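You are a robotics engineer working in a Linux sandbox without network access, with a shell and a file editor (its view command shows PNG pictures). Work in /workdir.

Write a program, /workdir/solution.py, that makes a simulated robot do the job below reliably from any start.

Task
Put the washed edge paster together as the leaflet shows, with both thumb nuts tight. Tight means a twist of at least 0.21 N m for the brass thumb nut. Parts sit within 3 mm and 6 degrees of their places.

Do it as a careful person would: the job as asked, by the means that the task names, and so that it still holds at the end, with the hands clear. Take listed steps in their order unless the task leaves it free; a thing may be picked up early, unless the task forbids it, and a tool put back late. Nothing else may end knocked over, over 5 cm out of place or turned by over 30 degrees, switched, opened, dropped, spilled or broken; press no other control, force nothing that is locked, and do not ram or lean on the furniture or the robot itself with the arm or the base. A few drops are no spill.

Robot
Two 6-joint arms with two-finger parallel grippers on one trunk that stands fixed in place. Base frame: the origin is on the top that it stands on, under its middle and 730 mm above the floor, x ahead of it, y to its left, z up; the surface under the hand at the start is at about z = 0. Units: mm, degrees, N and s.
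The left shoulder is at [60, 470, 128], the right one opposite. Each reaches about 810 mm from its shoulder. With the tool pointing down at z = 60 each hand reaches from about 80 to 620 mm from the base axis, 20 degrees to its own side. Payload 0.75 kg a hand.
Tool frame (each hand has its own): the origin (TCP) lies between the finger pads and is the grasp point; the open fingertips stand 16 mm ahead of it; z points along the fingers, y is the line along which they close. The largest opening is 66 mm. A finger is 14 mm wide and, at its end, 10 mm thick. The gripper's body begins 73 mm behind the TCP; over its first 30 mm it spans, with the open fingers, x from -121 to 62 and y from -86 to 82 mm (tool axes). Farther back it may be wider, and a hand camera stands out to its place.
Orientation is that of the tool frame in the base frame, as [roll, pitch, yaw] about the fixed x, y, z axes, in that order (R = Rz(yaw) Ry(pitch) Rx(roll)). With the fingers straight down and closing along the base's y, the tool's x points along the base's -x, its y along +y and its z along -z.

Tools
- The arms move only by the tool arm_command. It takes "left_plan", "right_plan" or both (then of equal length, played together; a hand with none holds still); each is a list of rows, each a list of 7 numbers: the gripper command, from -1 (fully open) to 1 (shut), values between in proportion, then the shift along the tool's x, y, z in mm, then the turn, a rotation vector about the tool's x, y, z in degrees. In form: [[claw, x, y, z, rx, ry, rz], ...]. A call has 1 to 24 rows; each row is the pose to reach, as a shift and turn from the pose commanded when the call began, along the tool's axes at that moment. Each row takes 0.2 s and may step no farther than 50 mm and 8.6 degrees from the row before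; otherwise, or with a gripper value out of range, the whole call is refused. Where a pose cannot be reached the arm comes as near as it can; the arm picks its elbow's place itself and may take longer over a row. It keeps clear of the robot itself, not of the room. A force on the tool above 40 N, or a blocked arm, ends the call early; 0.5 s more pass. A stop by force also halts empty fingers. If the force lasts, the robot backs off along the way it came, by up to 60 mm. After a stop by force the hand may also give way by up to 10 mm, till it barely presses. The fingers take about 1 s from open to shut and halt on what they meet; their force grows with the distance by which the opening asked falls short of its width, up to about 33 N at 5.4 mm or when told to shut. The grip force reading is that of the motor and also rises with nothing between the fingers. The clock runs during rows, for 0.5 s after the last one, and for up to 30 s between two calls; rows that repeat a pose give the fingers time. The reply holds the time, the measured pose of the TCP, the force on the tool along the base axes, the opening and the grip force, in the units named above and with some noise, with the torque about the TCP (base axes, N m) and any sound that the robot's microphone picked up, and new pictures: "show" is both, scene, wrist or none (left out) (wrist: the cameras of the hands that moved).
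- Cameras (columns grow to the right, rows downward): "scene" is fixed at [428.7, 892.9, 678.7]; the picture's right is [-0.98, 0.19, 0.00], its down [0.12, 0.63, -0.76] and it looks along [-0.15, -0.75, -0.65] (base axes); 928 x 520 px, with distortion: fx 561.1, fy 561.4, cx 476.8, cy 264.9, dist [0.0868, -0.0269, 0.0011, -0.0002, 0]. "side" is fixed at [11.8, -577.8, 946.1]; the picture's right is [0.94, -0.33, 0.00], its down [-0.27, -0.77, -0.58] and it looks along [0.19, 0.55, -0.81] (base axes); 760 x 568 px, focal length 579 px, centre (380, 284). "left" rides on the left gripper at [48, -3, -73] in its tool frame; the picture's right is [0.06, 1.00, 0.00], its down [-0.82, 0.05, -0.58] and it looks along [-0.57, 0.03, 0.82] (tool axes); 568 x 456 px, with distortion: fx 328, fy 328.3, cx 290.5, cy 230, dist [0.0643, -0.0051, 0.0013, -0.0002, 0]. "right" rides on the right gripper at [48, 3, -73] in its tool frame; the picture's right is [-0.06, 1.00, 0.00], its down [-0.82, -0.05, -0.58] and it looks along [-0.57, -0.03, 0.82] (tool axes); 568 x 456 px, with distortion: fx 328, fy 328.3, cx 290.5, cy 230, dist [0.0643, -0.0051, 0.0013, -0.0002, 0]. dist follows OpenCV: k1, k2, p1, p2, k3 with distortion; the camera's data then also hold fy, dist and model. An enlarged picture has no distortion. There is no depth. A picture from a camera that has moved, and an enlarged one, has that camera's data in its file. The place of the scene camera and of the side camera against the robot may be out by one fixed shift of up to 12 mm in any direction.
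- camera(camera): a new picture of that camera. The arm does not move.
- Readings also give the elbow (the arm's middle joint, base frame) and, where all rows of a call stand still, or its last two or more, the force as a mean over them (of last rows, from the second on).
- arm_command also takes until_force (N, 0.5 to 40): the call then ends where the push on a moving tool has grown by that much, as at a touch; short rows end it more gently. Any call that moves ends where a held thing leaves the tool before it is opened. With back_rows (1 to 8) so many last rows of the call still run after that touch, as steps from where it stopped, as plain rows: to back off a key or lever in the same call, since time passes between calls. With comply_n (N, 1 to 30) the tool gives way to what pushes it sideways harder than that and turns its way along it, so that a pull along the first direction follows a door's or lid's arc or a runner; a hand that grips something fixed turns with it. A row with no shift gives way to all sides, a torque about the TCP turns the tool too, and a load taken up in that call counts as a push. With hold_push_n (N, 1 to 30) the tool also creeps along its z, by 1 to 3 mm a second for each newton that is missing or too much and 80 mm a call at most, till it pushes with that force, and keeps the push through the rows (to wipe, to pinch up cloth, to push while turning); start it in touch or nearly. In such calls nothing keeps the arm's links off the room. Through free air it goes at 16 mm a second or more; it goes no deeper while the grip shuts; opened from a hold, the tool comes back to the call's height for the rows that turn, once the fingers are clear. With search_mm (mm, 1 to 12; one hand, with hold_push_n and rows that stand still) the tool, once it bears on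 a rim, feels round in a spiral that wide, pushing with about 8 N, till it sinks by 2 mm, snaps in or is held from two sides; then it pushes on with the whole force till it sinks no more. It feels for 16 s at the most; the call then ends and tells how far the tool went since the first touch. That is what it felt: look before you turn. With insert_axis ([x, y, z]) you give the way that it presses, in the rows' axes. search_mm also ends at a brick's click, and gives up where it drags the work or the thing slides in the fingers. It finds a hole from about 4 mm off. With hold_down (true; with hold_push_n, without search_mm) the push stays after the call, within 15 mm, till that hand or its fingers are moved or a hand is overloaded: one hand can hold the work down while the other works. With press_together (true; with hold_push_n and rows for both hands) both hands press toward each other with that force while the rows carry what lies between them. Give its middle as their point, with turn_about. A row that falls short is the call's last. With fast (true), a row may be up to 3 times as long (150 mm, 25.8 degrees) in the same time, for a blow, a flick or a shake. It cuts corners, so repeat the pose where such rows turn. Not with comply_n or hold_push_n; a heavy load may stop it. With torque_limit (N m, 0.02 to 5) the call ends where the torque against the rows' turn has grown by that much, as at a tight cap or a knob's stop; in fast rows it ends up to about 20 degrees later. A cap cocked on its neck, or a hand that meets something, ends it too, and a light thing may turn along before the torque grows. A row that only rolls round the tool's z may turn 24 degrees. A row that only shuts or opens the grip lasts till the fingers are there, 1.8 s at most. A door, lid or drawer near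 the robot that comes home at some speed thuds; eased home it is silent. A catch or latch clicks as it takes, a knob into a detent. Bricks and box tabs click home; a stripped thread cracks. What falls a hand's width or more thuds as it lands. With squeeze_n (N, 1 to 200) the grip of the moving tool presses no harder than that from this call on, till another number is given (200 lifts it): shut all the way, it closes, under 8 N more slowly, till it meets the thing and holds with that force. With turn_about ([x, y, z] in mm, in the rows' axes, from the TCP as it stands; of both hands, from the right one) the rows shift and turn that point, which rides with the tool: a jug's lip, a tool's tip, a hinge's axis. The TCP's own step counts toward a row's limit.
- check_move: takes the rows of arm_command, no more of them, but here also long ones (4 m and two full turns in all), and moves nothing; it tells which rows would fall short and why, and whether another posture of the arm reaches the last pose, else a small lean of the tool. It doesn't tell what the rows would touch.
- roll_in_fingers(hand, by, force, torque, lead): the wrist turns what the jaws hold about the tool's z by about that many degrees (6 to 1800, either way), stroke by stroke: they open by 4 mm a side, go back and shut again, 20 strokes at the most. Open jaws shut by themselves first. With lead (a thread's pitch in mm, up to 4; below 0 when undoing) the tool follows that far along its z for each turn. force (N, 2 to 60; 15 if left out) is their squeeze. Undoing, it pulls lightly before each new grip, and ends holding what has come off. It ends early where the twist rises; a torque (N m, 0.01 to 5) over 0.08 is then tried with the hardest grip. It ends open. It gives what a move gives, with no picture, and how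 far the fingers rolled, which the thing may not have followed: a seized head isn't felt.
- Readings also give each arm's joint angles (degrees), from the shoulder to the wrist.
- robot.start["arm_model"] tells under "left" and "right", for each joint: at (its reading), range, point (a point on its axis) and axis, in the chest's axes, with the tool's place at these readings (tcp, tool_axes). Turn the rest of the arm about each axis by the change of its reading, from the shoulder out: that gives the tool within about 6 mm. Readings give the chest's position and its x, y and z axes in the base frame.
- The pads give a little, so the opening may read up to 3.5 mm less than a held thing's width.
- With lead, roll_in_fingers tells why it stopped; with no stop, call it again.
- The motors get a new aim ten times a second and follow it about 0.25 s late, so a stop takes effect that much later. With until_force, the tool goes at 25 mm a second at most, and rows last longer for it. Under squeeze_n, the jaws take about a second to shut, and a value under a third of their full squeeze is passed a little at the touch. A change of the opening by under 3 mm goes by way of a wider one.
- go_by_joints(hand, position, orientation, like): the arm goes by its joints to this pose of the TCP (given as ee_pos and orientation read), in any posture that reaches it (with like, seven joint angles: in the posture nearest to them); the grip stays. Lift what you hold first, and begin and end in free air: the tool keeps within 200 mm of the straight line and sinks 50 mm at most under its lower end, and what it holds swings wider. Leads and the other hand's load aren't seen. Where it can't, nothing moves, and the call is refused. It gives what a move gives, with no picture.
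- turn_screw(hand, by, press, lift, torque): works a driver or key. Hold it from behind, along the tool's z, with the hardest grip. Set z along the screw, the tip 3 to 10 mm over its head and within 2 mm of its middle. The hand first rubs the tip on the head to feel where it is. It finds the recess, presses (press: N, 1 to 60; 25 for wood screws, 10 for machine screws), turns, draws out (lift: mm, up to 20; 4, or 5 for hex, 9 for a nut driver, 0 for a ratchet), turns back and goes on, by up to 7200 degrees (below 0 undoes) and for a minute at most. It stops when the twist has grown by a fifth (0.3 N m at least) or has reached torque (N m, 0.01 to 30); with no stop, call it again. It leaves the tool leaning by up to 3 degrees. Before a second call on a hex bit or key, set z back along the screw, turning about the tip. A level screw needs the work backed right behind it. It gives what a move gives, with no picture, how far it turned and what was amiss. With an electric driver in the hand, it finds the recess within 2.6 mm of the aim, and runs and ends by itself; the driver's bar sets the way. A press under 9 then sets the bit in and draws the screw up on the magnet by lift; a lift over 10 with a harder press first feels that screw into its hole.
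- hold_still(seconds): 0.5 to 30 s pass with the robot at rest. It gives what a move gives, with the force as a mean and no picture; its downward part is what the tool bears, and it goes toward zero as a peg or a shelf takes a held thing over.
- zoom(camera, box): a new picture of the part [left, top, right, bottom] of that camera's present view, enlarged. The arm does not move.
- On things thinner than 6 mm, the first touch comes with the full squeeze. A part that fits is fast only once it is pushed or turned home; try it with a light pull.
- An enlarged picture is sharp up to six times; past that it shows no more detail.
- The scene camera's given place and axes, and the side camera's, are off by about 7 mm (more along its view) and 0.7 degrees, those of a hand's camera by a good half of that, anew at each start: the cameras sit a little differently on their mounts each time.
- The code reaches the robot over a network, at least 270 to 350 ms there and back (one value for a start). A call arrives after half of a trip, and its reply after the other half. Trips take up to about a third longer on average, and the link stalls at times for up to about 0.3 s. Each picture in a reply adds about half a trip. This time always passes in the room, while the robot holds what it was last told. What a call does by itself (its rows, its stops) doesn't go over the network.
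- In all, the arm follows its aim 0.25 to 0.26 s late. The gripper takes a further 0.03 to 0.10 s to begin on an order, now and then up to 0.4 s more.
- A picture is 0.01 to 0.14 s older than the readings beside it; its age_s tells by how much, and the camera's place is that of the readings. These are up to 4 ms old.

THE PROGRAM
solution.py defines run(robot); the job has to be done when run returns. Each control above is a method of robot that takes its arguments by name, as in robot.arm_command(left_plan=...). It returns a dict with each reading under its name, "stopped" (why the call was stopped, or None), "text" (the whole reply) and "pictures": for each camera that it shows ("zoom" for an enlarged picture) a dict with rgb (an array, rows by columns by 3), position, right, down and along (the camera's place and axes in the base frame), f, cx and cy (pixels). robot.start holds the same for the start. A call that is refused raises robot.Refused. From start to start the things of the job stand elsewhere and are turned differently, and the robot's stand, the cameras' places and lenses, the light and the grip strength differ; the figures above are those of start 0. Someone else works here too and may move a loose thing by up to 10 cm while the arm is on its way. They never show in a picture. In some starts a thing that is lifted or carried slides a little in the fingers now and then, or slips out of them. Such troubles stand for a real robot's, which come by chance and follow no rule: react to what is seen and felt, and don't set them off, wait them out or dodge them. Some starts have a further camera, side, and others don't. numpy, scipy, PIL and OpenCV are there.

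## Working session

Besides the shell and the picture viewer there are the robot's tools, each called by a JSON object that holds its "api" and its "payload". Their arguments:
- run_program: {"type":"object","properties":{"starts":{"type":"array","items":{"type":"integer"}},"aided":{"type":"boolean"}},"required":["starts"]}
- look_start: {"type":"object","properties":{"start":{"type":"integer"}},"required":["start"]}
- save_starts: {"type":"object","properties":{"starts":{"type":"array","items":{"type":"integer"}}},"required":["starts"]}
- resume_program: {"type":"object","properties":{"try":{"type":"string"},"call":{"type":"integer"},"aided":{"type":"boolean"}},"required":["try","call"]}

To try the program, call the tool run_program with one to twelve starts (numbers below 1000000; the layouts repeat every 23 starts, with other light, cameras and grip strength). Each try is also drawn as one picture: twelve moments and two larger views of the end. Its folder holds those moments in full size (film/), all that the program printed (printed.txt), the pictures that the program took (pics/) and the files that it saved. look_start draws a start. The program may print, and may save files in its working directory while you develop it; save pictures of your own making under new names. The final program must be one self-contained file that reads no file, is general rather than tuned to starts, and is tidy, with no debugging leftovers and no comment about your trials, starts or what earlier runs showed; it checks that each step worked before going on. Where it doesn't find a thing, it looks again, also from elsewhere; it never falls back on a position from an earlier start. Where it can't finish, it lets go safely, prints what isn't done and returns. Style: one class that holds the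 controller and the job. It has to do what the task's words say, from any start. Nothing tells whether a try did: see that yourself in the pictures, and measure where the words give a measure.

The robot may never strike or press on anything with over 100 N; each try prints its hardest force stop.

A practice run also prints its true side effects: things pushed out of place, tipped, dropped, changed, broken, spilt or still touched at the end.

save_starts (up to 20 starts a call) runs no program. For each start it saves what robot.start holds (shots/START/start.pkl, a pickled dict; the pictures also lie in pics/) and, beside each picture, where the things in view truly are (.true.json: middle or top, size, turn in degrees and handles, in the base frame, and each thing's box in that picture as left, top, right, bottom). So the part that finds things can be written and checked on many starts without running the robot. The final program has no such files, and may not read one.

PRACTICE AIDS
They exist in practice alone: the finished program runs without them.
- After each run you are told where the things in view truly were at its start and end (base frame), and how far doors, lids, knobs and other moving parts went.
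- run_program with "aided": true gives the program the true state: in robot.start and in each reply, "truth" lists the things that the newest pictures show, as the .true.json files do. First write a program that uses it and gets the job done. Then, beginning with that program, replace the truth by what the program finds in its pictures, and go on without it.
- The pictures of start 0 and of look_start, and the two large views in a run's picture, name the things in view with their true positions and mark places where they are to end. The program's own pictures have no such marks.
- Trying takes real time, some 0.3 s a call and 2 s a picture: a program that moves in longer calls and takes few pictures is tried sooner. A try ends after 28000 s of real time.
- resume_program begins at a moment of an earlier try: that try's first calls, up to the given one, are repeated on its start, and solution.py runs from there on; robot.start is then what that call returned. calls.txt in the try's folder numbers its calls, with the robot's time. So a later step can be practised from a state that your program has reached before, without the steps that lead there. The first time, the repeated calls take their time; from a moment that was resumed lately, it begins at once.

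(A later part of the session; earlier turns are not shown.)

```bash
cd /workdir; sed -n 1,440p src/g_job.py
```

```text
# ---------------------------------------------------------------- the robot and its job

class EdgePasterJob:
    def __init__(self, robot):
        self.robot = robot
        self.troubles = (RuntimeError, robot.Refused)
        self.arms = [make_arm(hand, robot.start) for hand in ("left", "right")]
        self.frame = None
        self.things = []
        self.shunned = []
        self.mirages = []
        self.lost_at = np.zeros(2)
        self.frame_in_doubt = False

    # ------------------------------------------------------------ moving

    def note(self, reply):
        for arm in self.arms:
            arm.reading = read_joints(reply, arm.hand, arm.drawn_shoulder)
            arm.opening = max(reply[arm.hand + "_opening"], 0.0)
        return reply

    def resume(self, arm, reply):
        """After a call that moved the arm by itself, take its aim to be where it stands."""
        sag = gravity_sag(arm.reading)
        measured = "commanded pose is now the measured one" in reply["text"]
        arm.intent, arm.aim = arm.reading, arm.reading - (0 if measured else sag)
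        arm.leaning, arm.adrift = np.sign(sag) * measured, True

    def anchor(self, arm):
        """Rows tell only changes of the aim. In free air, tell the arm the aim itself, and bend a straight elbow."""
        bend = (40 - arm.reading[2]) / (TUCKED[2] - arm.reading[2]) if arm.reading[2] < LOWEST[2] else 0.0
        joints = np.clip(arm.reading + bend * (TUCKED - arm.reading) * (0, 1, 1, 0, 1, 0), LOWEST, HIGHEST)
        aim = joints - gravity_sag(joints)
        tool = tool_pose(arm.drawn_shoulder, aim)
        try:
            self.note(self.robot.go_by_joints(
                hand=arm.hand, position=tool[:3, 3].tolist(), like=np.insert(aim * JOINT_SIGNS[arm.hand], 2, 0).tolist(),
                orientation=Rotation.from_matrix(tool[:3, :3]).as_euler("xyz", degrees=True).tolist()))
        except self.robot.Refused as refusal:
            print(refusal)
            return
        arm.aim, arm.leaning, arm.adrift = aim, np.zeros(6), False

    def play(self, arm, rows, **limit):
        """Play rows. Being stopped is a trouble unless a limit asked for it, and so is falling short."""
        reply = self.note(self.robot.arm_command(**{arm.hand + "_plan": rows}, show="none", **limit))
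        short = "out of reach" in reply["text"]
        if reply["stopped"] or short:
            self.resume(arm, reply)
        if short or (reply["stopped"] and not limit):
            raise RuntimeError(f"the {arm.hand} hand was held up: {reply['stopped'] or 'out of reach'}")
        return reply

    def permits(self, arm, tool, opening):
        """Whether the robot lets the hand come down to this pose. It is asked where that is near its own body."""
        inward = toward_body(arm, tool, opening)
        if inward is None:
            return True
        goal = lean_into_reach(arm, shift(*4 * inward) @ tool)
        if goal is None:
            return False
        for other in self.arms:
            self.park(other)
        down = climb(arm, goal, CRUISE_HEIGHT)[::2][:10][::-1]
        back, claw = inv(tool_pose(arm.drawn_shoulder, arm.aim)), 1 - 2 * opening / WIDE_OPEN
        rows = [[claw] + to_step(back @ tool_pose(arm.drawn_shoulder, joints - gravity_sag(joints))).tolist()
                for joints in [*np.linspace(arm.reading, down[0], 14)[1:-1], *down]]
        return "fall short" not in self.robot.check_move(**{arm.hand + "_plan": rows})["text"]

    def send(self, arm, aims):
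        """Play these joint aims, one a row."""
        for first in range(0, len(aims), 22):
            back, batch = inv(tool_pose(arm.drawn_shoulder, arm.aim)), aims[first:first + 22]
            self.play(arm, [[arm.claw] + to_step(back @ tool_pose(arm.drawn_shoulder, aim)).tolist() for aim in batch])
            arm.aim = batch[-1]

    def follow(self, arm, path, pace=30.0, touching=False):
        """Lead the joints along a path, at most pace mm a row, aiming past it by their sag and friction.

        In free air the path starts from the readings. In touch it starts from what was last intended, so that
        the arm keeps pressing."""
        start = farthest = arm.intent if touching else arm.reading
        lead, aims = arm.aim + gravity_sag(start) - start, [arm.aim]
        trust = np.where(np.abs(path[-1] - start) > JOINT_PLAY, 0.0 if touching else 0.6, 0.0)
        for joints in path:
            ahead = joints - farthest
            turns = (np.abs(ahead) > JOINT_PLAY) & (ahead * arm.leaning <= 0)
            arm.leaning = np.where(turns, np.sign(ahead), arm.leaning)
            farthest = np.where(ahead * arm.leaning > 0, joints, farthest)
            slack = np.where(turns, 1.0, trust) * (arm.leaning * friction_lag(joints) - lead)
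            if len(aims) == 1 and np.any(turns):
                aims.append(arm.aim + 0.8 * slack)
            lead, trust = lead + slack, 0.0
            aims.append(joints - gravity_sag(joints) + lead)
        arm.intent = path[-1]
        self.send(arm, paced(arm, np.array(aims), pace))

    def relax(self, arm):
        """Stop pressing, so that the hand does not spring away when it lets go."""
        self.send(arm, paced(arm, np.array([arm.aim, arm.reading - gravity_sag(arm.reading)]), 8.0))
        arm.intent, arm.leaning = arm.reading, np.zeros(6)

    def glide(self, arm, tool, pace=12.0, touching=False):
        """Move the tool in a straight line."""
        start = tool_at(arm, arm.intent if touching else arm.reading)
        step = to_step(inv(start) @ tool)
        count = int(max(np.linalg.norm(step[:3]) / 8, np.linalg.norm(step[3:]) / 6)) + 1
        path = [lean_into_reach(arm, start @ from_step(step * (k + 1) / count)) for k in range(count)]
        if any(joints is None for joints in path):
            raise RuntimeError(f"the {arm.hand} hand cannot reach there")
        self.follow(arm, path, pace, touching)

    def ease(self, arm, tool, point=FINGERTIP * Z):
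        """Make a last small correction."""
        goal = fine_step(arm, tool, point)
        if goal is None:
            raise RuntimeError(f"the {arm.hand} hand cannot reach there")
        self.follow(arm, [goal], 6.0)

    def travel(self, arm, goal):
        if goal is None:
            raise RuntimeError(f"the {arm.hand} hand cannot reach there")
        if arm.adrift and underside(arm, arm.reading) > 130:
            self.anchor(arm)
        self.follow(arm, find_route(arm, goal, self.obstacles(arm.load)))

    def set_jaws(self, arm, opening):
        arm.claw = float(np.clip(1 - 2 * opening / WIDE_OPEN, -1, 1))
        self.note(self.robot.arm_command(**{arm.hand + "_plan": [[arm.claw] + [0] * 6]}, show="none"))

    def open_wide(self, arm):
        if not arm.load and (arm.claw > -1 or arm.opening < WIDE_OPEN - 2):
            self.rise(arm)
            self.set_jaws(arm, WIDE_OPEN)

    def rise(self, arm):
        """Go straight up, above everything on the table."""
        path = climb(arm, arm.reading, CRUISE_HEIGHT)[1:]
        if path:
            self.follow(arm, path, 12.0)

    def park(self, arm):
        if np.abs(arm.reading - TUCKED).max() > 5:
            self.travel(arm, TUCKED)

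    def take_turn(self, arm):
        for other in self.arms:
            if other is not arm:
                self.park(other)

    def obstacles(self, *but):
        things = [(thing.kind.shape, thing.pose) for thing in self.things if not any(thing is other for other in but)]
        if not self.known(LEAFLET):
            things.append((BACK_OF_TABLE, np.eye(4)))
        return things + [(MAST, np.eye(4))] + [(PEDESTAL, arm.shoulder) for arm in self.arms]

    # ------------------------------------------------------------ looking

    def known(self, kind):
        return [thing for thing in self.things if thing.kind is kind]

    def screens(self, *but):
        return [(shape, pose, 0.7) for shape, pose in self.obstacles(*but) if shape is not BACK_OF_TABLE]

    def look(self, arm):
        view = make_view(self.robot.camera(camera=arm.hand)["pictures"][arm.hand])
        joints = solve_joints(arm.drawn_shoulder, view.pose @ inv(arm.drawn_mount))
        shot = place_shot(Record(view=view, arm=arm, joints=joints, opening=round(arm.opening)))
        if arm.load:
            arm.load.pose = shot.tool @ arm.load.in_hand
        return shot

    def look_around(self, arm, places, shots, need, distance):
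        """Add pictures, one at a time, until the places have been seen that well."""
        for _ in range(6):
            wanted = np.full(len(places), need)
            for shot in shots:
                shown = sight(shot.arm, shot.camera[None], places)[0]
                for thing in self.known(FRAME) + self.known(LEAFLET):
                    back = inv(thing.pose)
                    shown *= ~hidden_by(thing.kind.shape, carry(back, shot.camera[:3, 3]), carry(back, places + 5 * Z))
                wanted -= shown
            goal = next_view(arm, places, wanted, distance, self.obstacles())
            if goal is None:
                return
            self.take_turn(arm)
            self.open_wide(arm)
            self.travel(arm, goal)
            shots.append(self.look(arm))
            yield shots[-1]

    def look_over(self, places, shots, need, distance):
        """Let each arm look at the places on its side."""
        for arm in sorted(self.arms, key=lambda arm: -np.abs(arm.reading - TUCKED).max()):
            reach = np.linalg.norm(places[:, :2] - arm.shoulder[:2, 3], axis=1)
            own = (places[:, 1] * np.sign(arm.shoulder[1, 3]) >= 0) & (reach > 120) & (reach < 680)
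            if own.any():
                list(self.look_around(arm, places[own], shots, need, distance))

    def fit(self, shot, thing, spread, guess=None):
        return fit_shape([(shot.view, shot.camera, [shot.fingers] + self.screens(thing))], thing.kind.shape,
                         thing.pose if guess is None else guess, spread)

    def refit(self, shot, thing, narrow, wide, guess=None):
        """Fit a thing that has most likely stayed within the narrow spread, but may have slipped within the wide."""
        stayed = self.fit(shot, thing, narrow, guess)
        slipped = self.fit(shot, thing, wide, guess)
        return slipped if slipped.support > stayed.support + 0.12 else stayed

    def find_frame(self, arm, shots):
        """Look around until a picture shows the frame, and take its rough pose from that."""
        middle = TABLE[np.linalg.norm(TABLE[:, :2] - (290, 0), axis=1) < 230]
        for shot in self.look_around(arm, middle, [], 2.0, 410):
            shots.append(shot)
            guesses = [proposal.pose @ half for proposal in propose([shot], FRAME, FRAME.rests, [])[:2]
                       for half in HALF_TURNS]
            fits = [fit_shape([(shot.view, shot.camera, [shot.fingers])], FRAME.shape, guess,
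                              spread_of((5, 5, 12), 3.0)) for guess in guesses]
            best = max(fits, key=lambda fit: fit.support, default=None)
            print("frame:", [round(fit.support, 2) for fit in fits])
            if best and best.support > 0.58 and best.count > 200:
                ray = best.pose[:3, 3] - shot.camera[:3, 3]
                return shift(*best.pose[:3, 3] - ray * best.pose[2, 3] / ray[2]) @ turn(Z, yaw_of(best.pose))
        return None

    def circle_frame(self, arm):
        """Pictures of the frame from six postures that differ as much as may be."""
        self.take_turn(arm)
        self.open_wide(arm)
        postures = looking_postures(arm, [self.frame.pose[:3, 3] + 30 * Z], (290, 340), (0, 15, 32))[0]
        chosen, apart, shots = [], 1000 - strain(arm, postures), []
        for _ in range(6):
            joints = first_free(arm, postures[np.argsort(-apart)], self.obstacles())
            if joints is None:
                raise RuntimeError(f"the {arm.hand} hand cannot get a look at the frame")
            chosen.append(joints)
            apart = np.minimum(apart, np.linalg.norm((postures - joints) * (1, 1, 1, 1, 1, 0.3), axis=1))
        while chosen:
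            self.travel(arm, chosen.pop(int(np.argmin([np.abs(goal - arm.reading).max() for goal in chosen]))))
            shots.append(self.look(arm))
        return shots

    def calibrate(self, arm, shots, sightings):
        """Learn how the camera sits on the hand from the fingertips, and how the arm truly stands from the frame."""
        arm.mount = find_mount([shot.view for shot in shots], arm.drawn_mount)
        before = len(sightings)
        self.frame.pose, covariance = fit_errors(self.arms, sightings, self.frame.pose)
        for shot in shots:
            effects = error_effects(self.arms, arm, shot.joints, self.frame.pose)
            spread = root_of(effects @ covariance @ effects.T + np.diag([2] * 3 + [0.2] * 3))
            fit = self.fit(place_shot(shot), self.frame, spread)
            print(f"{arm.hand} calibration: {fit.support:.2f}", to_step(inv(self.frame.pose) @ fit.pose).round(1))
            if fit.support > 0.5:
                sightings.append((arm, shot.joints, inv(shot.camera) @ fit.pose, fit.covariance))
                self.frame.pose, covariance = fit_errors(self.arms, sightings, self.frame.pose)
        print(f"{arm.hand} errors {np.linalg.norm(arm.errors):.1f}", self.frame.pose[:2, 3], yaw_of(self.frame.pose))
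        return len(sightings) - before >= 4 and np.linalg.norm(arm.errors) < 8

    def survey(self):
        """Find the frame, calibrate both arms on it, and find everything else."""
        for first in self.arms * 2:
            shots, sightings, self.things = [], [], []
            pose = self.find_frame(first, shots)
            if pose is None:
                continue
            self.frame = make_thing(FRAME, pose)
            self.things.append(self.frame)
            for arm in sorted(self.arms, key=lambda arm: arm is not first):
                shots += self.circle_frame(arm)
                if not self.calibrate(arm, shots[-6:], sightings):
                    break
            else:
                shots = [place_shot(shot) for shot in shots]
                for need in (1.0, 2.0, 3.0):
                    self.look_over(TABLE, shots, need, 410)
                    if self.take_stock(shots, STOCK, need > 1):
                        break
                return True
            for arm in self.arms:
                with_errors(arm, 0 * arm.errors)
        raise RuntimeError("the frame was not found")

    def take_stock(self, shots, stock, thorough):
        """Find in the pictures what is missing of the stock. Tells whether all of it is known now."""
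        for kind, count in stock:
            while len(self.known(kind)) < count:
                fit = find_kind(shots, kind, self.screens(), self.mirages, thorough or kind is NUT)
                if fit is None:
                    break
                self.things.append(make_thing(kind, fit.pose, len(stock) == 1))
        return all(len(self.known(kind)) >= count for kind, count in stock)

    def forget(self, thing):
        self.things = [other for other in self.things if other is not thing]
        self.lost_at = thing.pose[:2, 3]

    def search(self, kind):
        """Look for what is missing of a kind, in ever wider circles round where it was last known to be."""
        shots, stock = [], [entry for entry in STOCK if entry[0] is kind]
        distances = np.linalg.norm(TABLE[:, :2] - self.lost_at, axis=1)
        for radius, need, distance in ((130, 1.5, 300), (280, 1.5, 380), (2000, 1.0, 410), (2000, 2.5, 340)):
            self.look_over(TABLE[distances < radius], shots, need, distance)
            if shots and self.take_stock(shots, stock, True):
                return

    def find_moved_frame(self):
        """Look from above for the frame, which is not where it was."""
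        parts, shots = [thing for thing in self.things if thing.seat], []
        for need in (1.5, 3.0):
            self.look_over(TABLE[np.linalg.norm(TABLE[:, :2] - self.frame.pose[:2, 3], axis=1) < 200], shots, need, 380)
            others = self.screens(self.frame, *parts)
            fits = []
            for pose in [self.frame.pose] + [proposal.pose for proposal in propose(shots, FRAME, FRAME.rests, others)[:3]]:
                mounted = [(part.kind.shape, pose @ inv(self.frame.pose) @ part.pose, 2.0) for part in parts]
                fits.append(confirm(shots, FRAME, pose, others + mounted))
            best = max(fits, key=lambda fit: fit.quality)
            print("  frame again:", [round(fit.quality, 2) for fit in fits], to_step(inv(self.frame.pose) @ best.pose).round(1))
            if best.quality > 0.55:
                self.move_frame(flattened(best.pose))
                return
        raise RuntimeError("the frame was not found again")

    def move_frame(self, pose):
        change, self.frame.pose = pose @ inv(self.frame.pose), pose
        for thing in self.things:
            if thing.seat:
                thing.pose = change @ thing.pose

    def refit_frame(self, shot):
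        """Update the frame's pose, and that of the parts in it, from a close picture."""
        flat = flattened(self.frame.pose)
        fit = self.refit(shot, self.frame, spread_of(0.5, (0.1, 0.1, 0.2)), spread_of((5, 5, 0.7), (0.2, 0.2, 2.5)), flat)
        print(f"  frame: {fit.support:.2f} of {fit.count}", to_step(inv(flat) @ fit.pose).round(1))
        if fit.count < 40:
            return
        if fit.support < 0.42:
            self.frame_in_doubt = True
            raise RuntimeError("the frame is not where it was")
        self.move_frame(fit.pose)

    def refit_loose(self, shot, thing):
        """Update the pose of a part that lies about where it is thought to."""
        degrees = min(6, 300 / thing.kind.shape.radius)
        fit = self.refit(shot, thing, resting_spread(thing.kind, thing.pose, 4, degrees, 2),
                         spread_of(6, degrees, shift(*thing.kind.centre)))
        print(f"  {thing.kind.name}: {fit.support:.2f} of {fit.count}", to_step(inv(thing.pose) @ fit.pose).round(1))
        if fit.support < 0.45:
            return False
        thing.pose = fit.pose
        return True

    def refit_load(self, shot, arm):
        """Update how the part sits between the fingers."""
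        thing = arm.load
        pads = inv(thing.in_hand) @ shift(PAD_MIDDLE, 0, FINGERTIP - 4)
        fit = self.refit(shot, thing, spread_of((1.0, 0.4, 0.5), (0.5, 2.0, 0.5), pads),
                         spread_of((5, 0.5, 4), (1, 10, 1), pads))
        print(f"  held {thing.kind.name}: {fit.support:.2f} of {fit.count}",
              to_step(inv(shot.tool) @ fit.pose @ inv(thing.in_hand)).round(1), arm.opening)
        if not self.holds(arm, thing) or fit.support < 0.3:
            raise RuntimeError(f"the {thing.kind.name} is not in the fingers as it should be")
        thing.pose, thing.in_hand = fit.pose, inv(shot.tool) @ fit.pose

    # ------------------------------------------------------------ handling parts

    def seat_stops(self, thing, seat, entry):
        kind, obstacles = thing.kind, self.obstacles(thing)
        place, stroke = self.frame.pose @ shift(*seat), entry - seat[2] + 6
        return [make_stop(arm, kind, place, obstacles, self.permits, self.shunned, stroke, True) for arm in self.arms]

    def plan_move(self, things, seats, entry):
        """Pair the loose parts with the free seats. Gives a part, its seat and the next move that brings it nearer."""
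        pairs = {}
        for i, thing in enumerate(things):
            sources = [make_stop(arm, thing.kind, thing.pose, self.obstacles(thing), self.permits, self.shunned)
                       for arm in self.arms]
            for j, seat in enumerate(seats):
                targets = self.seat_stops(thing, seat, entry)
                move = cheapest(best_move(source, target) for source, target in zip(sources, targets))
                pairs[i, j] = Record(thing=thing, seat=seat, sources=sources, targets=targets, move=move,
                                     cost=min(move.cost, 12.0) if move else 12.0)
        pair = pairs[min(pairs, key=lambda key: 1.01 * pairs[key].cost + sum(
            other.cost for (i, j), other in pairs.items() if i != key[0] and j != key[1]))]
        kind, obstacles, move = pair.thing.kind, self.obstacles(pair.thing), pair.move
        if pair.cost > 5:
            relay = relay_moves(pair.sources, pair.targets, obstacles, kind.rests)
            if relay and (move is None or relay.cost + 3 < move.cost):
                move = relay
        move = move or relay_moves(pair.sources, [], obstacles, righting_rests(kind, pair.thing.pose))
        if move:
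            print(f"{kind.name}: {move.arm.hand} hand, cost {move.cost:.1f}, to the {'frame' if move.target.seat else 'table'}")
        return pair.thing, pair.seat, move

    def push_free(self, thing):
        """Push a part that no hand can take a little way across the table."""
        push = plan_push(self.arms, thing.kind, thing.pose, self.obstacles(thing), self.permits)
        if push is None:
            raise RuntimeError(f"no hand can get at the {thing.kind.name}")
        arm = push.arm
        self.take_turn(arm)
        self.rise(arm)
        self.set_jaws(arm, 2)
        self.travel(arm, lean_into_reach(arm, raised(push.start, 40)))
        self.come_down(arm, push.start)
        for share in (0.5, 1.0):
            self.glide(arm, shift(*share * push.stroke) @ push.start, 6.0)
        self.glide(arm, shift(*0.9 * push.stroke + 10 * Z) @ push.start, 6.0)
        thing.pose = shift(*push.stroke) @ thing.pose
        self.rise(arm)

    def holds(self, arm, thing):
        return -4.5 < arm.opening - thing.kind.widths[thing.grasp] < 2.5

    def come_down(self, arm, tool):
        """Lower the hand to this pose from not far above it, and stop if it meets something on the way."""
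        for height in (max(tool_at(arm, arm.reading)[2, 3] - tool[2, 3] - 12, 12), 12, 6, 2):
            if height < 12 or tool_at(arm, arm.reading)[2, 3] > tool[2, 3] + height + 3:
                self.glide(arm, raised(tool, height))
            if np.linalg.norm((tool_at(arm, arm.reading) - raised(tool, height))[:3, 3]) > 5 + height / 3:
                raise RuntimeError(f"something is in the way of the {arm.hand} hand")
        self.ease(arm, raised(tool, 0.4))

    def grip(self, arm, thing, opening):
        """Come down on a part from just above it, and shut the fingers on it."""
        grasp = thing.kind.grasps[thing.grasp]
        tool = thing.pose @ grasp
        self.set_jaws(arm, opening)
        self.come_down(arm, tool)
        print("  at the part", to_step(inv(tool) @ tool_at(arm, arm.reading)).round(1))
        self.set_jaws(arm, 0)
        print(f"  closed to {arm.opening:.1f} on {thing.kind.widths[thing.grasp]}")
        if not self.holds(arm, thing):
            self.set_jaws(arm, opening)
            raise RuntimeError(f"the fingers missed the {thing.kind.name}")
        miss = to_step(inv(tool_at(arm, arm.reading)) @ tool) * (1, 0, 1, 0, 1, 0)
        thing.in_hand, arm.load = from_step(miss) @ inv(grasp), thing
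```

```bash
cd /workdir; sed -n 441,870p src/g_job.py; cat harness.py dev.py ed.py
```

```text
    def look_closely(self, arm, thing):
        """Hold the open hand as near over a part as there is room, and update its pose and its neighbours'."""
        kind, hand, obstacles = thing.kind, hand_shape(WIDE_OPEN), self.obstacles(thing)
        tool = thing.pose @ kind.grasps[thing.grasp]
        least = highest_point(kind.shape, thing.pose) + 25 - lowest_point(hand, tool)
        rise = max([least] + [height + 10 for height in least + np.arange(0, 90, 10)
                              if gap_to(obstacles, hand, raised(tool, height)) < 6])
        self.take_turn(arm)
        self.open_wide(arm)
        self.travel(arm, lean_into_reach(arm, raised(tool, rise)))
        shot = self.look(arm)
        if not self.refit_loose(shot, thing):
            self.mirages.append(thing)
            raise RuntimeError(f"the {kind.name} is not where it was")
        for other in self.things:
            if (not other.seat and all(other.kind is not large for large in (FRAME, LEAFLET)) and other is not thing
                    and gap_between(hand, tool, other.kind.shape, other.pose) < 10):
                self.refit_loose(shot, other)
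        return shot

    def pick(self, thing, move):
        """Take a part up, unless a close look shows that the plan does not hold. Tells whether it did."""
        arm, kind, opening = move.arm, thing.kind, approach_opening(thing.kind, move.grasp)
        thing.pose, thing.grasp = move.take, move.grasp
        try:
            shot = self.look_closely(arm, thing)
            if kind is TROUGH and abs(thing.pose[2, 2]) > 0.95 and looks_hollow(shot, thing.pose) != (thing.pose[2, 2] > 0):
                thing.pose = thing.pose @ shift(z=kind.shape.high[2]) @ turn(X, 180)
                return False
            if not np.isfinite(room_cost(arm, thing.pose @ kind.grasps[move.grasp], opening, self.obstacles(thing), 0.0)):
                self.shunned.append(move.take @ kind.grasps[move.grasp])
                return False
            self.grip(arm, thing, opening)
        except self.troubles:
            self.shunned.append(move.take @ kind.grasps[move.grasp])
            self.forget(thing)
            raise
        thing.origin = thing.pose
        self.bring_load(arm, raised(thing.pose, 22), 8.0)
        self.refit_load(self.look(arm), arm)
        return True

    def load_miss(self, arm, pose):
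        """The step, in base axes, from the pose that the load should have to the one that it has."""
        held = tool_at(arm, arm.reading) @ arm.load.in_hand
        return np.r_[held[:3, 3] - pose[:3, 3], to_step(held @ inv(pose))[3:]]

    def bring_load(self, arm, pose, pace=6.0, touching=False):
        self.glide(arm, pose @ inv(arm.load.in_hand), pace, touching)
        print(f"    z {pose[2, 3]:.1f} miss", self.load_miss(arm, pose).round(1))

    def let_go(self, arm):
        thing = arm.load
        thing.pose = tool_at(arm, arm.reading) @ thing.in_hand
        self.relax(arm)
        self.set_jaws(arm, release_opening(thing.kind, thing.grasp))
        arm.load = None
        rise = highest_point(thing.kind.shape, thing.pose) + 8 - underside(arm, arm.reading)
        self.glide(arm, raised(tool_at(arm, arm.reading), rise), 6.0)

    def put_down(self, arm, pose):
        thing = arm.load
        self.travel(arm, lean_into_reach(arm, raised(pose, 30) @ inv(thing.in_hand)))
        self.refit_load(self.look(arm), arm)
        for height in (16, 8, 3, -1.5):
            self.bring_load(arm, raised(pose, height))
            if self.load_miss(arm, raised(pose, height))[2] > 6.5:
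                break
        self.let_go(arm)
        thing.pose, thing.seat, thing.sought = shift(*(thing.pose - pose)[:2, 3]) @ pose, None, False
        if height > 0:
            self.forget(thing)

    def load_effects(self, arm):
        return tool_effects(arm.shoulder, arm.reading + arm.zeros, arm.load.in_hand[:3, 3])

    def line_up(self, arm, pose):
        """Hold the load just so far over a pose, and so far aside, that the shoulder alone will bring it there."""
        effects = self.load_effects(arm)
        arc = effects[:3, 1] / effects[2, 1]
        self.bring_load(arm, shift(*5 * arc) @ pose)
        for tries in range(5):
            miss = self.load_miss(arm, pose)
            print("    lining up", (miss[:3] - arc * miss[2] * (1, 1, 0)).round(1), miss[3:].round(1))
            if np.linalg.norm(miss[:2] - arc[:2] * miss[2]) < 0.45 + 0.05 * tries and 0.8 < miss[2] < 5.5:
                break
            hover = shift(*arc * (miss[2] if 1.5 < miss[2] < 4.5 else 3.5)) @ pose
            self.ease(arm, hover @ inv(arm.load.in_hand), arm.load.in_hand[:3, 3])

    def dip(self, arm, pose, press, sway=0.0):
        """Lower the load toward press mm under a pose, and tell by how much it got under it.

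        Only the shoulder presses, so that the load does not skid where it bears. The wrist may sway it from finger to
        finger, since that does not turn it between the pads."""
        effects, goal = self.load_effects(arm), arm.reading - gravity_sag(arm.reading)
        goal[1] += friction_lag(arm.reading)[1] - (self.load_miss(arm, pose)[2] + press) / effects[2, 1]
        aims = np.linspace(arm.aim, goal, 13 if sway else 3)[1:]
        if sway:
            way = np.linalg.solve(effects[[0, 1, 5], 3:], np.r_[tool_at(arm, arm.reading)[:2, 1], 0])
            phases = np.linspace(0, 4 * np.pi, 13)[1:]
            aims[:, 3:] += np.outer(sway * np.sin(phases), way) + np.outer(np.sin(phases / 2), (0, 0, 1))
        self.send(arm, aims)
        arm.intent, arm.leaning = arm.reading, np.eye(6)[1]
        print(f"    dip {press} {sway} z {pose[2, 3]:.1f}", self.load_miss(arm, pose).round(1))
        return -self.load_miss(arm, pose)[2]

    def enter(self, arm, pose):
        """Try to get the load past the lip on which it would bear in this pose."""
        self.line_up(arm, pose)
        depth = self.dip(arm, pose, 4.5)
        if depth < 3:
            depth = self.dip(arm, pose, 4, 3.5)
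        if 1.2 < depth < 3:
            depth = self.dip(arm, pose, 6.5)
        return depth >= 3

    def sink(self, arm, pose):
        """Press the load, which the frame now guides, down to a pose. Tells whether it got there."""
        self.bring_load(arm, raised(pose, -2), 4.0, True)
        for press, sway in ((4, 0), (4, 4), (6, 5), (7, 0)):
            if self.load_miss(arm, pose)[2] < 0:
                break
            self.dip(arm, raised(pose, max(self.load_miss(arm, pose)[2] - 3, 0)), press, sway)
        return self.load_miss(arm, pose)[2] < 0

    def seat_pose(self, seat, twin, height=None):
        return self.frame.pose @ shift(seat[0], seat[1], seat[2] if height is None else height) @ twin

    def vantage(self, arm, tool):
        """A posture level with this pose of the tool, and near it, from which edges of the frame show both ways."""
        options, obstacles = [], self.obstacles(arm.load)
        for offset in ((0, 0), (40, 0), (40, 40), (40, -40), (80, 0), (80, 50), (80, -50), (0, 60), (0, -60)):
            joints = lean_into_reach(arm, shift(*tool[:2, :2] @ offset) @ tool)
            if joints is None or (options and path_gap(arm, [joints], obstacles) < 20):
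                continue
            there = tool_at(arm, joints)
            screens = self.screens(self.frame, arm.load) + [
                (arm.load.kind.shape, there @ arm.load.in_hand, 0.7), (finger_shape(round(arm.opening)), there, 1.0)]
            back = inv(there @ arm.mount)
            edges = visible_edges(arm.lens, FRAME.shape, back @ self.frame.pose,
                                  [(shape, back @ pose, margin) for shape, pose, margin in screens])
            options.append((np.abs(FRAME.shape.edge.along[edges.index[edges.outer], :2]).sum(axis=0).min(), joints))
            if options[-1][0] > 35:
                break
        print("  vantage", [round(option[0]) for option in options])
        return max(options, key=lambda option: option[0], default=(0, None))[1]

    def look_at_seat(self, arm, seat_pose):
        """See where the load and the frame are, and that the hand will have room with the load as it is held."""
        shot, thing = self.look(arm), arm.load
        self.refit_load(shot, arm)
        self.refit_frame(shot)
        tool = seat_pose() @ inv(thing.in_hand)
        print("  room", round(gap_to(self.obstacles(thing), hand_shape(release_opening(thing.kind, thing.grasp)), tool), 1))
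        if not np.isfinite(room_cost(arm, tool, release_opening(thing.kind, thing.grasp), self.obstacles(thing), -2.0)):
            raise RuntimeError(f"the {thing.kind.name} has slid too far in the fingers")
        return shot

    def insert(self, arm, seat, twin, entry):
        """Carry the load over its seat, see that the frame is still there, and set the load in."""
        thing = arm.load
        above = functools.partial(self.seat_pose, seat, twin)
        high = max(entry + 24, 132 - lowest_point(thing.kind.shape, twin))
        self.travel(arm, self.vantage(arm, above(high) @ inv(thing.in_hand)))
        self.look_at_seat(arm, above)
        if np.linalg.norm(self.load_miss(arm, above(high))[:2]) > 4:
            self.bring_load(arm, above(high), 20.0)
        for offsets in TRIALS:
            self.bring_load(arm, above(entry + 13), 12.0)
            shot = self.look_at_seat(arm, above)
            for offset in offsets:
                aside = shift(*shot.tool[:2, :2] @ offset)
                if self.enter(arm, aside @ above(entry)):
                    if self.sink(arm, above(seat[2] + 1.5)):
                        self.let_go(arm)
                        thing.pose, thing.seat, thing.twin, thing.arm = above(), seat, twin, arm
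                        return
                    break
            self.relax(arm)
        self.frame_in_doubt = True
        self.shunned.append(above() @ thing.kind.grasps[thing.grasp])
        raise RuntimeError(f"the {thing.kind.name} does not go in")

    def measure_seated(self, thing, arm, spread, content=lambda pose: True):
        """Fit a part that has been set into the frame: from above it and then, unless content with that, from aside."""
        self.take_turn(arm)
        self.rise(arm)
        self.open_wide(arm)
        fits = []
        for attempt in range(3):
            if attempt:
                postures = looking_postures(arm, [thing.pose[:3, 3]], (200, 250), (20, 35))[0]
                change = np.abs(postures - arm.reading).max(axis=1)
                self.travel(arm, first_free(arm, postures[np.argsort(np.abs(change - 80))], self.obstacles()))
            shot = self.look(arm)
            self.refit_frame(shot)
            fit = self.refit(shot, thing, spread, 3.5 * spread)
            print(f"  seated {thing.kind.name}: {fit.support:.2f} of {fit.count}",
                  to_step(inv(thing.pose) @ fit.pose).round(1))
            if fit.support > 0.4 and fit.count > 40:
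                fits.append(fit)
                steps = [to_step(inv(thing.pose) @ fit.pose) for fit in fits]
                pose = thing.pose @ from_step(np.average(steps, axis=0, weights=[fit.support ** 3 for fit in fits]))
                if content(pose):
                    break
        if not fits:
            self.forget(thing)
            raise RuntimeError(f"the {thing.kind.name} is not in its place")
        return pose

    def sits_right(self, thing, pose):
        place, slack = self.seat_pose(thing.seat, thing.twin), 1 + 0.12 * min(thing.resets, 2)
        x, y, z = (pose - place)[:3, 3]
        return (np.linalg.norm([x, y, max(z, 0)]) < 2.4 * slack
                and np.linalg.norm(to_step(inv(place) @ pose)[3:]) < 4.5 * slack)

    def check_seated(self, thing, entry):
        """See that a part sits in its place. If it does not, take it up and set it in again."""
        arm, kind = thing.arm, thing.kind
        thing.pose = self.measure_seated(thing, arm, spread_of((1, 1, 1.5), 1.5), functools.partial(self.sits_right, thing))
        if self.sits_right(thing, thing.pose):
            thing.pose, thing.done = self.seat_pose(thing.seat, thing.twin), True
            return
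        thing.resets += 1
        print(f"The {kind.name} does not sit right.")
        tool = thing.pose @ kind.grasps[thing.grasp]
        self.set_jaws(arm, release_opening(kind, thing.grasp) + 3)
        self.travel(arm, lean_into_reach(arm, raised(tool, 128 - lowest_point(hand_shape(WIDE_OPEN), tool))))
        self.grip(arm, thing, release_opening(kind, thing.grasp) + 3)
        self.bring_load(arm, raised(thing.pose, entry + 15 - thing.seat[2]))
        self.insert(arm, thing.seat, thing.twin, entry)

    # ------------------------------------------------------------ the nuts

    def roll(self, arm, degrees, step, **limit):
        """Turn the wrist alone, by at most 24 steps. Gives the twist that then opposes tightening."""
        count = min(int(abs(degrees) / step) + 1, 24)
        degrees = float(np.clip(degrees, -count * step, count * step))
        rows = [[arm.claw, 0, 0, 0, 0, 0, degrees * (k + 1) / count] for k in range(count)]
        reply = self.play(arm, rows, **limit)
        if not reply["stopped"]:
            arm.aim, arm.intent = arm.aim + degrees * np.eye(6)[5], arm.reading
        return Record(stopped=reply["stopped"],
                      twist=-tool_at(arm, arm.reading)[:3, 2] @ reply[arm.hand + "_wrist_torque"])

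    def nut_grip(self, nut, foot):
        return self.frame.pose @ shift(nut.seat[0], nut.seat[1], foot + 6.5 + FINGERTIP) @ DOWN

    def plan_strokes(self, nut):
        """The arm that best reaches a nut from above, and the widest span through which its wrist can turn there."""
        options = []
        for arm in self.arms:
            tool = self.nut_grip(nut, nut.seat[2])
            postures = [lean_into_reach(arm, tool @ turn(Z, half), 9.0) for half in (0, 180)]
            for joints in [joints for joints in postures if joints is not None][:1]:
                spans = [[]]
                for wrist in range(-160, 161, 10):
                    pose = tool_at(arm, np.r_[joints[:5], wrist])
                    if (gap_to(self.obstacles(nut), hand_shape(NUT_OPENING), pose, 10.0) > 6
                            and clear_of_body(arm, pose, NUT_OPENING)):
                        spans[-1].append(wrist)
                    else:
                        spans.append([])
                span = max(spans, key=len)
                if len(span) > 8:
                    cost = strain(arm, np.r_[joints[:5], 0]) + 20 / len(span) + 500 * (1 + pose[2, 2])
                    options.append(Record(arm=arm, cost=cost, first=span[0], last=span[-1],
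                                          start=np.r_[joints[:5], span[0]]))
        if not options:
            raise RuntimeError("no hand can turn the thumb nut")
        return cheapest(options)

    def centre_on_nut(self, arm, nut, foot, heights):
        """Bring the open fingers round the nut, by way of these heights over it, without turning the wrist."""
< truncated lines 275-308 >
... foot, (0, 0))
            self.set_jaws(arm, 0)
            if not self.holds(arm, nut):
                break
            start, felt = arm.reading[5], Record(stopped=None)
            while arm.aim[5] < strokes.last - 1 and not felt.stopped:
                felt = self.roll(arm, strokes.last - arm.aim[5], 20 if foot > KEEPER_TOP + 2.5 else 8, torque_limit=0.14)
                print(f"    wrist {arm.reading[5]:.0f} twist {felt.twist:.2f} foot {foot:.1f}")
                if not felt.stopped and felt.twist < 0.15:
                    idle.append(felt.twist)
            if felt.stopped:
                twists.append(self.pull_tight(arm, np.median(idle), strokes.last))
            turned += max(arm.reading[5] - start, 120)
            foot = max(foot - THREAD_PITCH * (arm.reading[5] - start) / 360, KEEPER_TOP)
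            self.relax(arm)
            self.set_jaws(arm, NUT_OPENING)
        self.set_jaws(arm, NUT_OPENING)
        self.glide(arm, raised(tool_at(arm, arm.reading), 20), 6.0)
        nut.pose = self.seat_pose(nut.seat, nut.twin, foot)
        foot = self.measure_seated(nut, arm, spread_of((0.3, 0.3, 1.5), 0.5))[2, 3] - self.frame.pose[2, 3]
        nut.pose = self.seat_pose(nut.seat, nut.twin, np.clip(foot, KEEPER_TOP, nut.seat[2]))
        if max(twists) < 1.15 * TIGHT or foot > KEEPER_TOP + 2.5:
            raise RuntimeError("the thumb nut is not tight yet")
        nut.tight = True

    # ------------------------------------------------------------ the job

    def recover(self):
        """After any trouble: both hands empty and above the things, and the frame's place known."""
        for arm in self.arms:
            thing = arm.load
            if thing:
                self.relax(arm)
                if not self.holds(arm, thing):
                    self.drop_load(arm)
            elif arm.claw == 1:
                self.set_jaws(arm, arm.opening + 10)
            self.rise(arm)
            arm.adrift = True
        if self.frame_in_doubt:
            self.find_moved_frame()
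            self.frame_in_doubt = False
        for arm in self.arms:
            if arm.load:
                self.put_down(arm, resting_place(arm, self.obstacles(arm.load)))

    def drop_load(self, arm):
        thing, arm.load = arm.load, None
        thing.pose = tool_at(arm, arm.reading) @ thing.in_hand
        self.forget(thing)

    def advance(self, kind, seats, entry):
        """Do the next thing that a step of the leaflet needs. Tells whether the step is complete."""
        for thing in self.known(kind):
            if thing.seat and not thing.done:
                self.check_seated(thing, entry)
                return False
            if thing.seat and kind is NUT and not thing.tight:
                self.screw_down(thing)
                return False
        seats = [seat for seat in seats if all(thing.seat != seat for thing in self.known(kind))]
        if not seats:
            return True
        if sum(not thing.seat for thing in self.known(kind)) < len(seats):
            self.search(kind)
        things = [thing for thing in self.known(kind) if not thing.seat]
        if not things:
            raise RuntimeError(f"the {kind.name} was not found")
        thing, seat, move = self.plan_move(things, seats, entry)
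        if move is None:
            if thing.sought:
                self.push_free(thing)
            self.forget(thing)
        elif self.pick(thing, move):
            if move.target.seat:
                self.insert(move.arm, seat, inv(self.frame.pose @ shift(*seat)) @ move.leave, entry)
            else:
                self.put_down(move.arm, move.leave)
        return False

    def persist(self, action, tries):
        """Repeat an action until it says that it is complete, recovering from troubles in between."""
        troubled = False
        for _ in range(tries):
            try:
                if troubled:
                    self.recover()
                troubled = False
                if action():
                    return True
            except self.troubles as trouble:
                print(f"Trouble: {trouble}.")
                troubled = True
        return False

    def withdraw(self):
        self.recover()
        for arm in self.arms:
            self.open_wide(arm)
            self.park(arm)
        return True

    def run(self):
        steps = list(STEPS)
        if self.persist(self.survey, 2):
            while steps and self.persist(functools.partial(self.advance, *steps[0]), 8 + 8 * len(steps[0][1])):
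                steps.pop(0)
        self.persist(self.withdraw, 3)
        if steps:
            print("Not done:", ", ".join(kind.name for kind, _, _ in steps))
        else:
            print("The edge paster is put together, and both thumb nuts are tight.")


def run(robot):
    EdgePasterJob(robot).run()
exec(open('/workdir/t13.py').read().split("if __name__")[0])
import traceback,io,contextlib,builtins
KINDS={k.name:k for k in NAMES.values()}
def said(r): return ' '.join(l for l in r['text'].split('\n') if not l.startswith(('stops so far','t:','left_','right_','chest','left joints','right joints')))
class Wrap:
    def __init__(s,robot,n=0): s.r=robot;s.start=robot.start;s.Refused=robot.Refused;s.n=n;s.t=0;s.last=None;s.log=open('replies.txt','w');s.truth={}
    def __getattr__(s,name):
        def call(**k):
            if s.n>CAP[0]: raise KeyError('cap')
            r=getattr(s.r,name)(**k);s.n+=1;s.last=r
            h='left' if ('left_plan' in k or k.get('hand')=='left') else 'right'
            if 't' in r:
                s.t=r['t'];s.log.write(f"{s.n} {name} t={r['t']} {h} pos={r[h+'_ee_pos']} F={r[h+'_wrist_force']} op={r[h+'_opening']} gf={r[h+'_grasp_force']} stop={r['stopped']} "+said(r)+'\n');s.log.flush()
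                if said(r).strip(): print('   SAID',s.n,said(r))
            if r.get('truth'): s.log.write(f"{s.n} truth "+json.dumps([{k:v for k,v in t.items() if k not in('box','size')} for t in r['truth']])+'\n')
            return r
        return call
_fit=fit_shape;_count=[0]
def fit_shape(views,shape,guess,spread,*a,**k):
    f=_fit(views,shape,guess,spread,*a,**k)
    if not QUIET[0] and len(views)==1:
        v,cam,scr=views[0];_count[0]+=1;print(f'[{_count[0]}]',end='')
        if not hasattr(v,'file'):
            v.file=f'img{_count[0]:03d}.jpg';cv2.imwrite('f/'+v.file,np.ascontiguousarray(v.rgb[:,:,::-1]),[1,97])
        pickle.dump((dict(file=v.file,focal=v.focal,centre=v.centre,dist=v.dist,size=v.size,white=v.white),cam,[(name_of(s),p,m) for s,p,m in scr],name_of(shape),guess,spread,f.pose),open(f'f/fit{_count[0]:03d}.pkl','wb'))
    return f
QUIET=[False];CAP=[1050]
FIXED={'tips':OPEN_TIPS,'mast':MAST,'pedestal':PEDESTAL,**{n:k.shape for n,k in KINDS.items()}}
def name_of(shape):
    for n,s in FIXED.items():
        if s is shape:return n
    return round(2*shape.solids[1].corners[0,1])
def shape_named(n): return FIXED[n] if n in FIXED else finger_shape(n)
class Saver(pickle.Pickler):
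    def persistent_id(s,o):
        if isinstance(o,Record):
            for n,k in KINDS.items():
                if k is o:return n
        for n,k in FIXED.items():
            if k is o:return 'shape '+n
class Loader(pickle.Unpickler):
    def persistent_load(s,n): return FIXED[n[6:]] if n.startswith('shape ') else KINDS[n]
def save_state(job,tag):
    for a in job.arms: a.lens=Record(**{k:v for k,v in vars(a.lens).items() if k in('focal','centre','dist','size')})
    Saver(open(f'f/state{job.robot.n}.pkl','wb')).dump(({k:v for k,v in vars(job).items() if k not in('robot','troubles')},job.robot.n))
    print(f'== call {job.robot.n} t={job.robot.t} {tag}',flush=True)
def load_state(robot,f):
    d,n=Loader(open(f,'rb')).load();job=EdgePasterJob.__new__(EdgePasterJob);vars(job).update(d)
    if robot: job.robot=Wrap(robot,n);job.troubles=(RuntimeError,robot.Refused)
    return job
def load_fit(f):
    d,cam,scr,name,guess,spread,pose=pickle.load(open(f,'rb'));rgb=cv2.imread(os.path.dirname(f)+'/'+d['file'])[:,:,::-1].copy()
    v=make_view(dict(rgb=rgb,right=X,down=Y,along=Z,position=np.zeros(3),f=d['focal'][0],fy=d['focal'][1],cx=d['centre'][0]+.5,cy=d['centre'][1]+.5,dist=d['dist']),d['white'])
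    return Record(view=v,cam=cam,screens=[(shape_named(n),p,m) for n,p,m in scr],shape=shape_named(name),name=name,guess=guess,spread=spread,pose=pose)
def show(d,pose,scale=2,crop=True):
    b=inv(d.cam);return overlay(d.view,[(d.shape,b@pose,[(s,b@p,m) for s,p,m in d.screens])],scale,crop)
def refit(d,**k): return _fit([(d.view,d.cam,d.screens)],d.shape,d.guess,d.spread,**k)
def side_by_side(ims,f='v/a.jpg',h=None):
    h=h or max(i.shape[0] for i in ims);cv2.imwrite(f,np.hstack([cv2.resize(i,None,fx=h/i.shape[0],fy=h/i.shape[0])[:h] for i in ims]),[1,90])
_follow=EdgePasterJob.follow;JLOG=[]
def _logged(self,arm,path,*a,**k):
    before=(arm.reading.copy(),arm.aim.copy(),arm.leaning.copy());_follow(self,arm,path,*a,**k)
    JLOG.append((arm.hand,*before,arm.intent.copy(),arm.reading.copy(),arm.aim.copy(),arm.leaning.copy(),None if not arm.load else arm.load.kind.name))
EdgePasterJob.follow=_logged
_advance=EdgePasterJob.advance
def _adv(self,kind,*a):
    save_state(self,kind.name);return _advance(self,kind,*a)
EdgePasterJob.advance=_adv
def drive(robot,state=None,body=None):
    os.makedirs('f',exist_ok=True);t0=time.time();c0=time.process_time()
    open('f/src.py','w').write(''.join(open(f).read() for f in sorted(glob.glob('/workdir/src/*.py'))))
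    with open('log.txt','w',buffering=1) as log,contextlib.redirect_stdout(log):
        try:
            if state:
                job=load_state(robot,state);job.survey=lambda:True
                _s=save_state
                globals()['save_state']=lambda job,tag:(vars(job).pop('survey',None),_s(job,tag))
            else: job=EdgePasterJob(Wrap(robot))
            body(job) if body else job.run()
        except Exception: traceback.print_exc(file=log)
    pickle.dump(JLOG,open('f/jlog.pkl','wb'))
    lines=open('log.txt').read().split('\n')
    print('\n'.join([l[:150] for l in lines if l.startswith(('Trouble','The '))][:8]+[l for l in lines[-4:] if l and not l.startswith(('Trouble','The ',' ','[','=='))]),f'\nreal {time.time()-t0:.0f} cpu {time.process_time()-c0:.0f} calls {job.robot.n}')
def load_shots(run,job,first=0,last=9999,opening=66):
    out=[]
    for f in sorted(glob.glob(f'/workdir/runs/{run}*/pics/*.png'),key=lambda f:int(os.path.basename(f).split('_')[0])):
        n,h=os.path.basename(f)[:-4].split('_')[:2]
        if h in('left','right') and first<=int(n)<=last and int(n)>0:
            arm=job.arms[h=='right'];view=make_view(load_pic(f))
            out.append(place_shot(Record(view=view,arm=arm,joints=solve_joints(arm.drawn_shoulder,view.pose@inv(arm.drawn_mount)),opening=opening,n=int(n))))
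    return out
def sheet(shots,items,cols=4,width=1900,f='v/a.jpg'):
    fs=[]
    for s in shots:
        b=inv(s.camera);cv2.imwrite(f'/workdir/v/{s.n}.png',overlay(s.view,[(sh,b@p,[]) for sh,p in items],1.0,False));fs.append(f'v/{s.n}.png')
    os.system(f'cd /workdir; python3 mont.py {f} {cols} {width} '+' '.join(fs))
import pickle,json,glob,sys,os,time
for _f in sorted(glob.glob('/workdir/src/*.py')):
    exec(compile(open(_f).read(),_f,'exec'))
sys.path.insert(0,"/workdir")
from mont import mont
np.set_printoptions(precision=2,suppress=True,linewidth=160)
def load_pic(f):
    if f.endswith('.pkl'): return pickle.load(open(f,'rb'))
    p=json.load(open(f[:-4]+'.json')); p['rgb']=cv2.imread(f)[:,:,::-1].copy(); return p
def overlay(view,items,scale=2,crop=True,img=None):
    im=cv2.resize(np.ascontiguousarray(view.rgb[:,:,::-1]),None,fx=scale,fy=scale,interpolation=cv2.INTER_CUBIC) if img is None else img
    allp=[]
    for shape,pose,screens in items:
        e=visible_edges(view,shape,pose,screens,5000)
        for p,o in zip(e.pixel,e.outer):
            q=((p+0.5)*scale-0.5).round().astype(int)
            im[max(q[1],0):q[1]+1+(scale>1.5),max(q[0],0):q[0]+1+(scale>1.5)]=(0,255,255) if o else (255,0,255)
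        allp.append(e.pixel)
    if crop and sum(map(len,allp)):
        p=np.vstack(allp)*scale; lo=np.maximum(p.min(0)-20,0).astype(int);hi=(p.max(0)+20).astype(int)
        im=im[lo[1]:hi[1],lo[0]:hi[0]]
    return im
def cam_spread(pose_in_cam,mm=(4,4,4),deg=(2,2,2),pivot=(0,0,0)):
    # spread of the shape (own axes) due to camera uncertainty
    out=[]
    for k,s in enumerate(list(mm)+list(deg)):
        d=np.zeros(6);d[k]=0.01
        out.append(to_step(inv(pose_in_cam)@shift(*pivot)@from_step(d)@inv(shift(*pivot))@pose_in_cam)*100*s)
    return np.array(out).T
SH={'left':np.array([60,470,128.]),'right':np.array([60,-470,128.])}
def links(hand,q):
    T=shift(*SH[hand]);out=[]
    for pre,ax,a in zip([(0,0,0),(0,0,0),(59.55,0,300),(0,0,300),(0,0,0),(0,0,0)],[Z,Y,Y,Z,Y,Z],q):
        T=T@shift(*pre)@turn(ax,a);out.append(T)
    return out
def FK(hand,q): return links(hand,q)[-1]@shift(0,0,199.7)
def IK(hand,T):
    w=T[:3,3]-199.7*T[:3,2]-SH[hand];r=np.hypot(w[0],w[1]);d=np.linalg.norm(w);L1=np.hypot(59.55,300);L2=300;o=np.arctan2(59.55,300)
    if d>L1+L2: return None
    e=np.arccos((d*d-L1*L1-L2*L2)/(2*L1*L2));a=np.arctan2(r,w[2])-np.arctan2(L2*np.sin(e),L1+L2*np.cos(e))
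    q1,q2,q3=np.degrees([np.arctan2(w[1],w[0]),a-o,e+o])
    R=(turn(Z,q1)@turn(Y,q2+q3))[:3,:3].T@T[:3,:3]
    return np.array([q1,q2,q3,*np.degrees([np.arctan2(R[1,2],R[0,2]),np.arccos(R[2,2]),np.arctan2(R[2,1],-R[2,0])])])
def read_pose(r,hand):
    T=np.eye(4);T[:3,:3]=Rotation.from_euler('xyz',r[hand+'_orientation'],degrees=True).as_matrix();T[:3,3]=r[hand+'_ee_pos'];return T
def go(robot,hand,T):
    return robot.go_by_joints(hand=hand,position=[float(x) for x in T[:3,3]],orientation=[float(x) for x in Rotation.from_matrix(T[:3,:3]).as_euler('xyz',degrees=True)])
def rows_to(A,B,g,n=1,hold=0):
    s=to_step(inv(A)@B);n=max(n,int(np.ceil(max(np.linalg.norm(s[:3])/48,np.linalg.norm(s[3:])/8.4))))
    return [[g]+[float(x) for x in s*(k+1)/n] for k in range(n)]+[[g]+[float(x) for x in s]]*hold
def slim(r): return {k:v for k,v in r.items() if k!='pictures'}
def jmove(robot,hand,q0,q1,g,**kw):
    n=2
    while True:
        P=[FK(hand,q0+(q1-q0)*k/n) for k in range(n+1)]
        st=np.array([to_step(inv(a)@b) for a,b in zip(P,P[1:])])
        if np.linalg.norm(st[:,:3],axis=1).max()<45 and np.linalg.norm(st[:,3:],axis=1).max()<8: break
        n+=1
    for i in range(0,n,16):
        r=robot.arm_command(**{hand+'_plan':[[g]+[float(x) for x in to_step(inv(P[i])@p)] for p in P[i+1:i+17]]},**kw)
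    return r
def edit(f,*pairs):
    s=open('/workdir/src/'+f).read()
    for a,b in pairs:
        assert s.count(a)==1,(f,a,s.count(a))
        s=s.replace(a,b)
    open('/workdir/src/'+f,'w').write(s)
def cut(f,a,b,new):
    s=open('/workdir/src/'+f).read();i=s.index(a);j=s.index(b,i) if b else len(s)
    open('/workdir/src/'+f,'w').write(s[:i]+new+s[j:])
```

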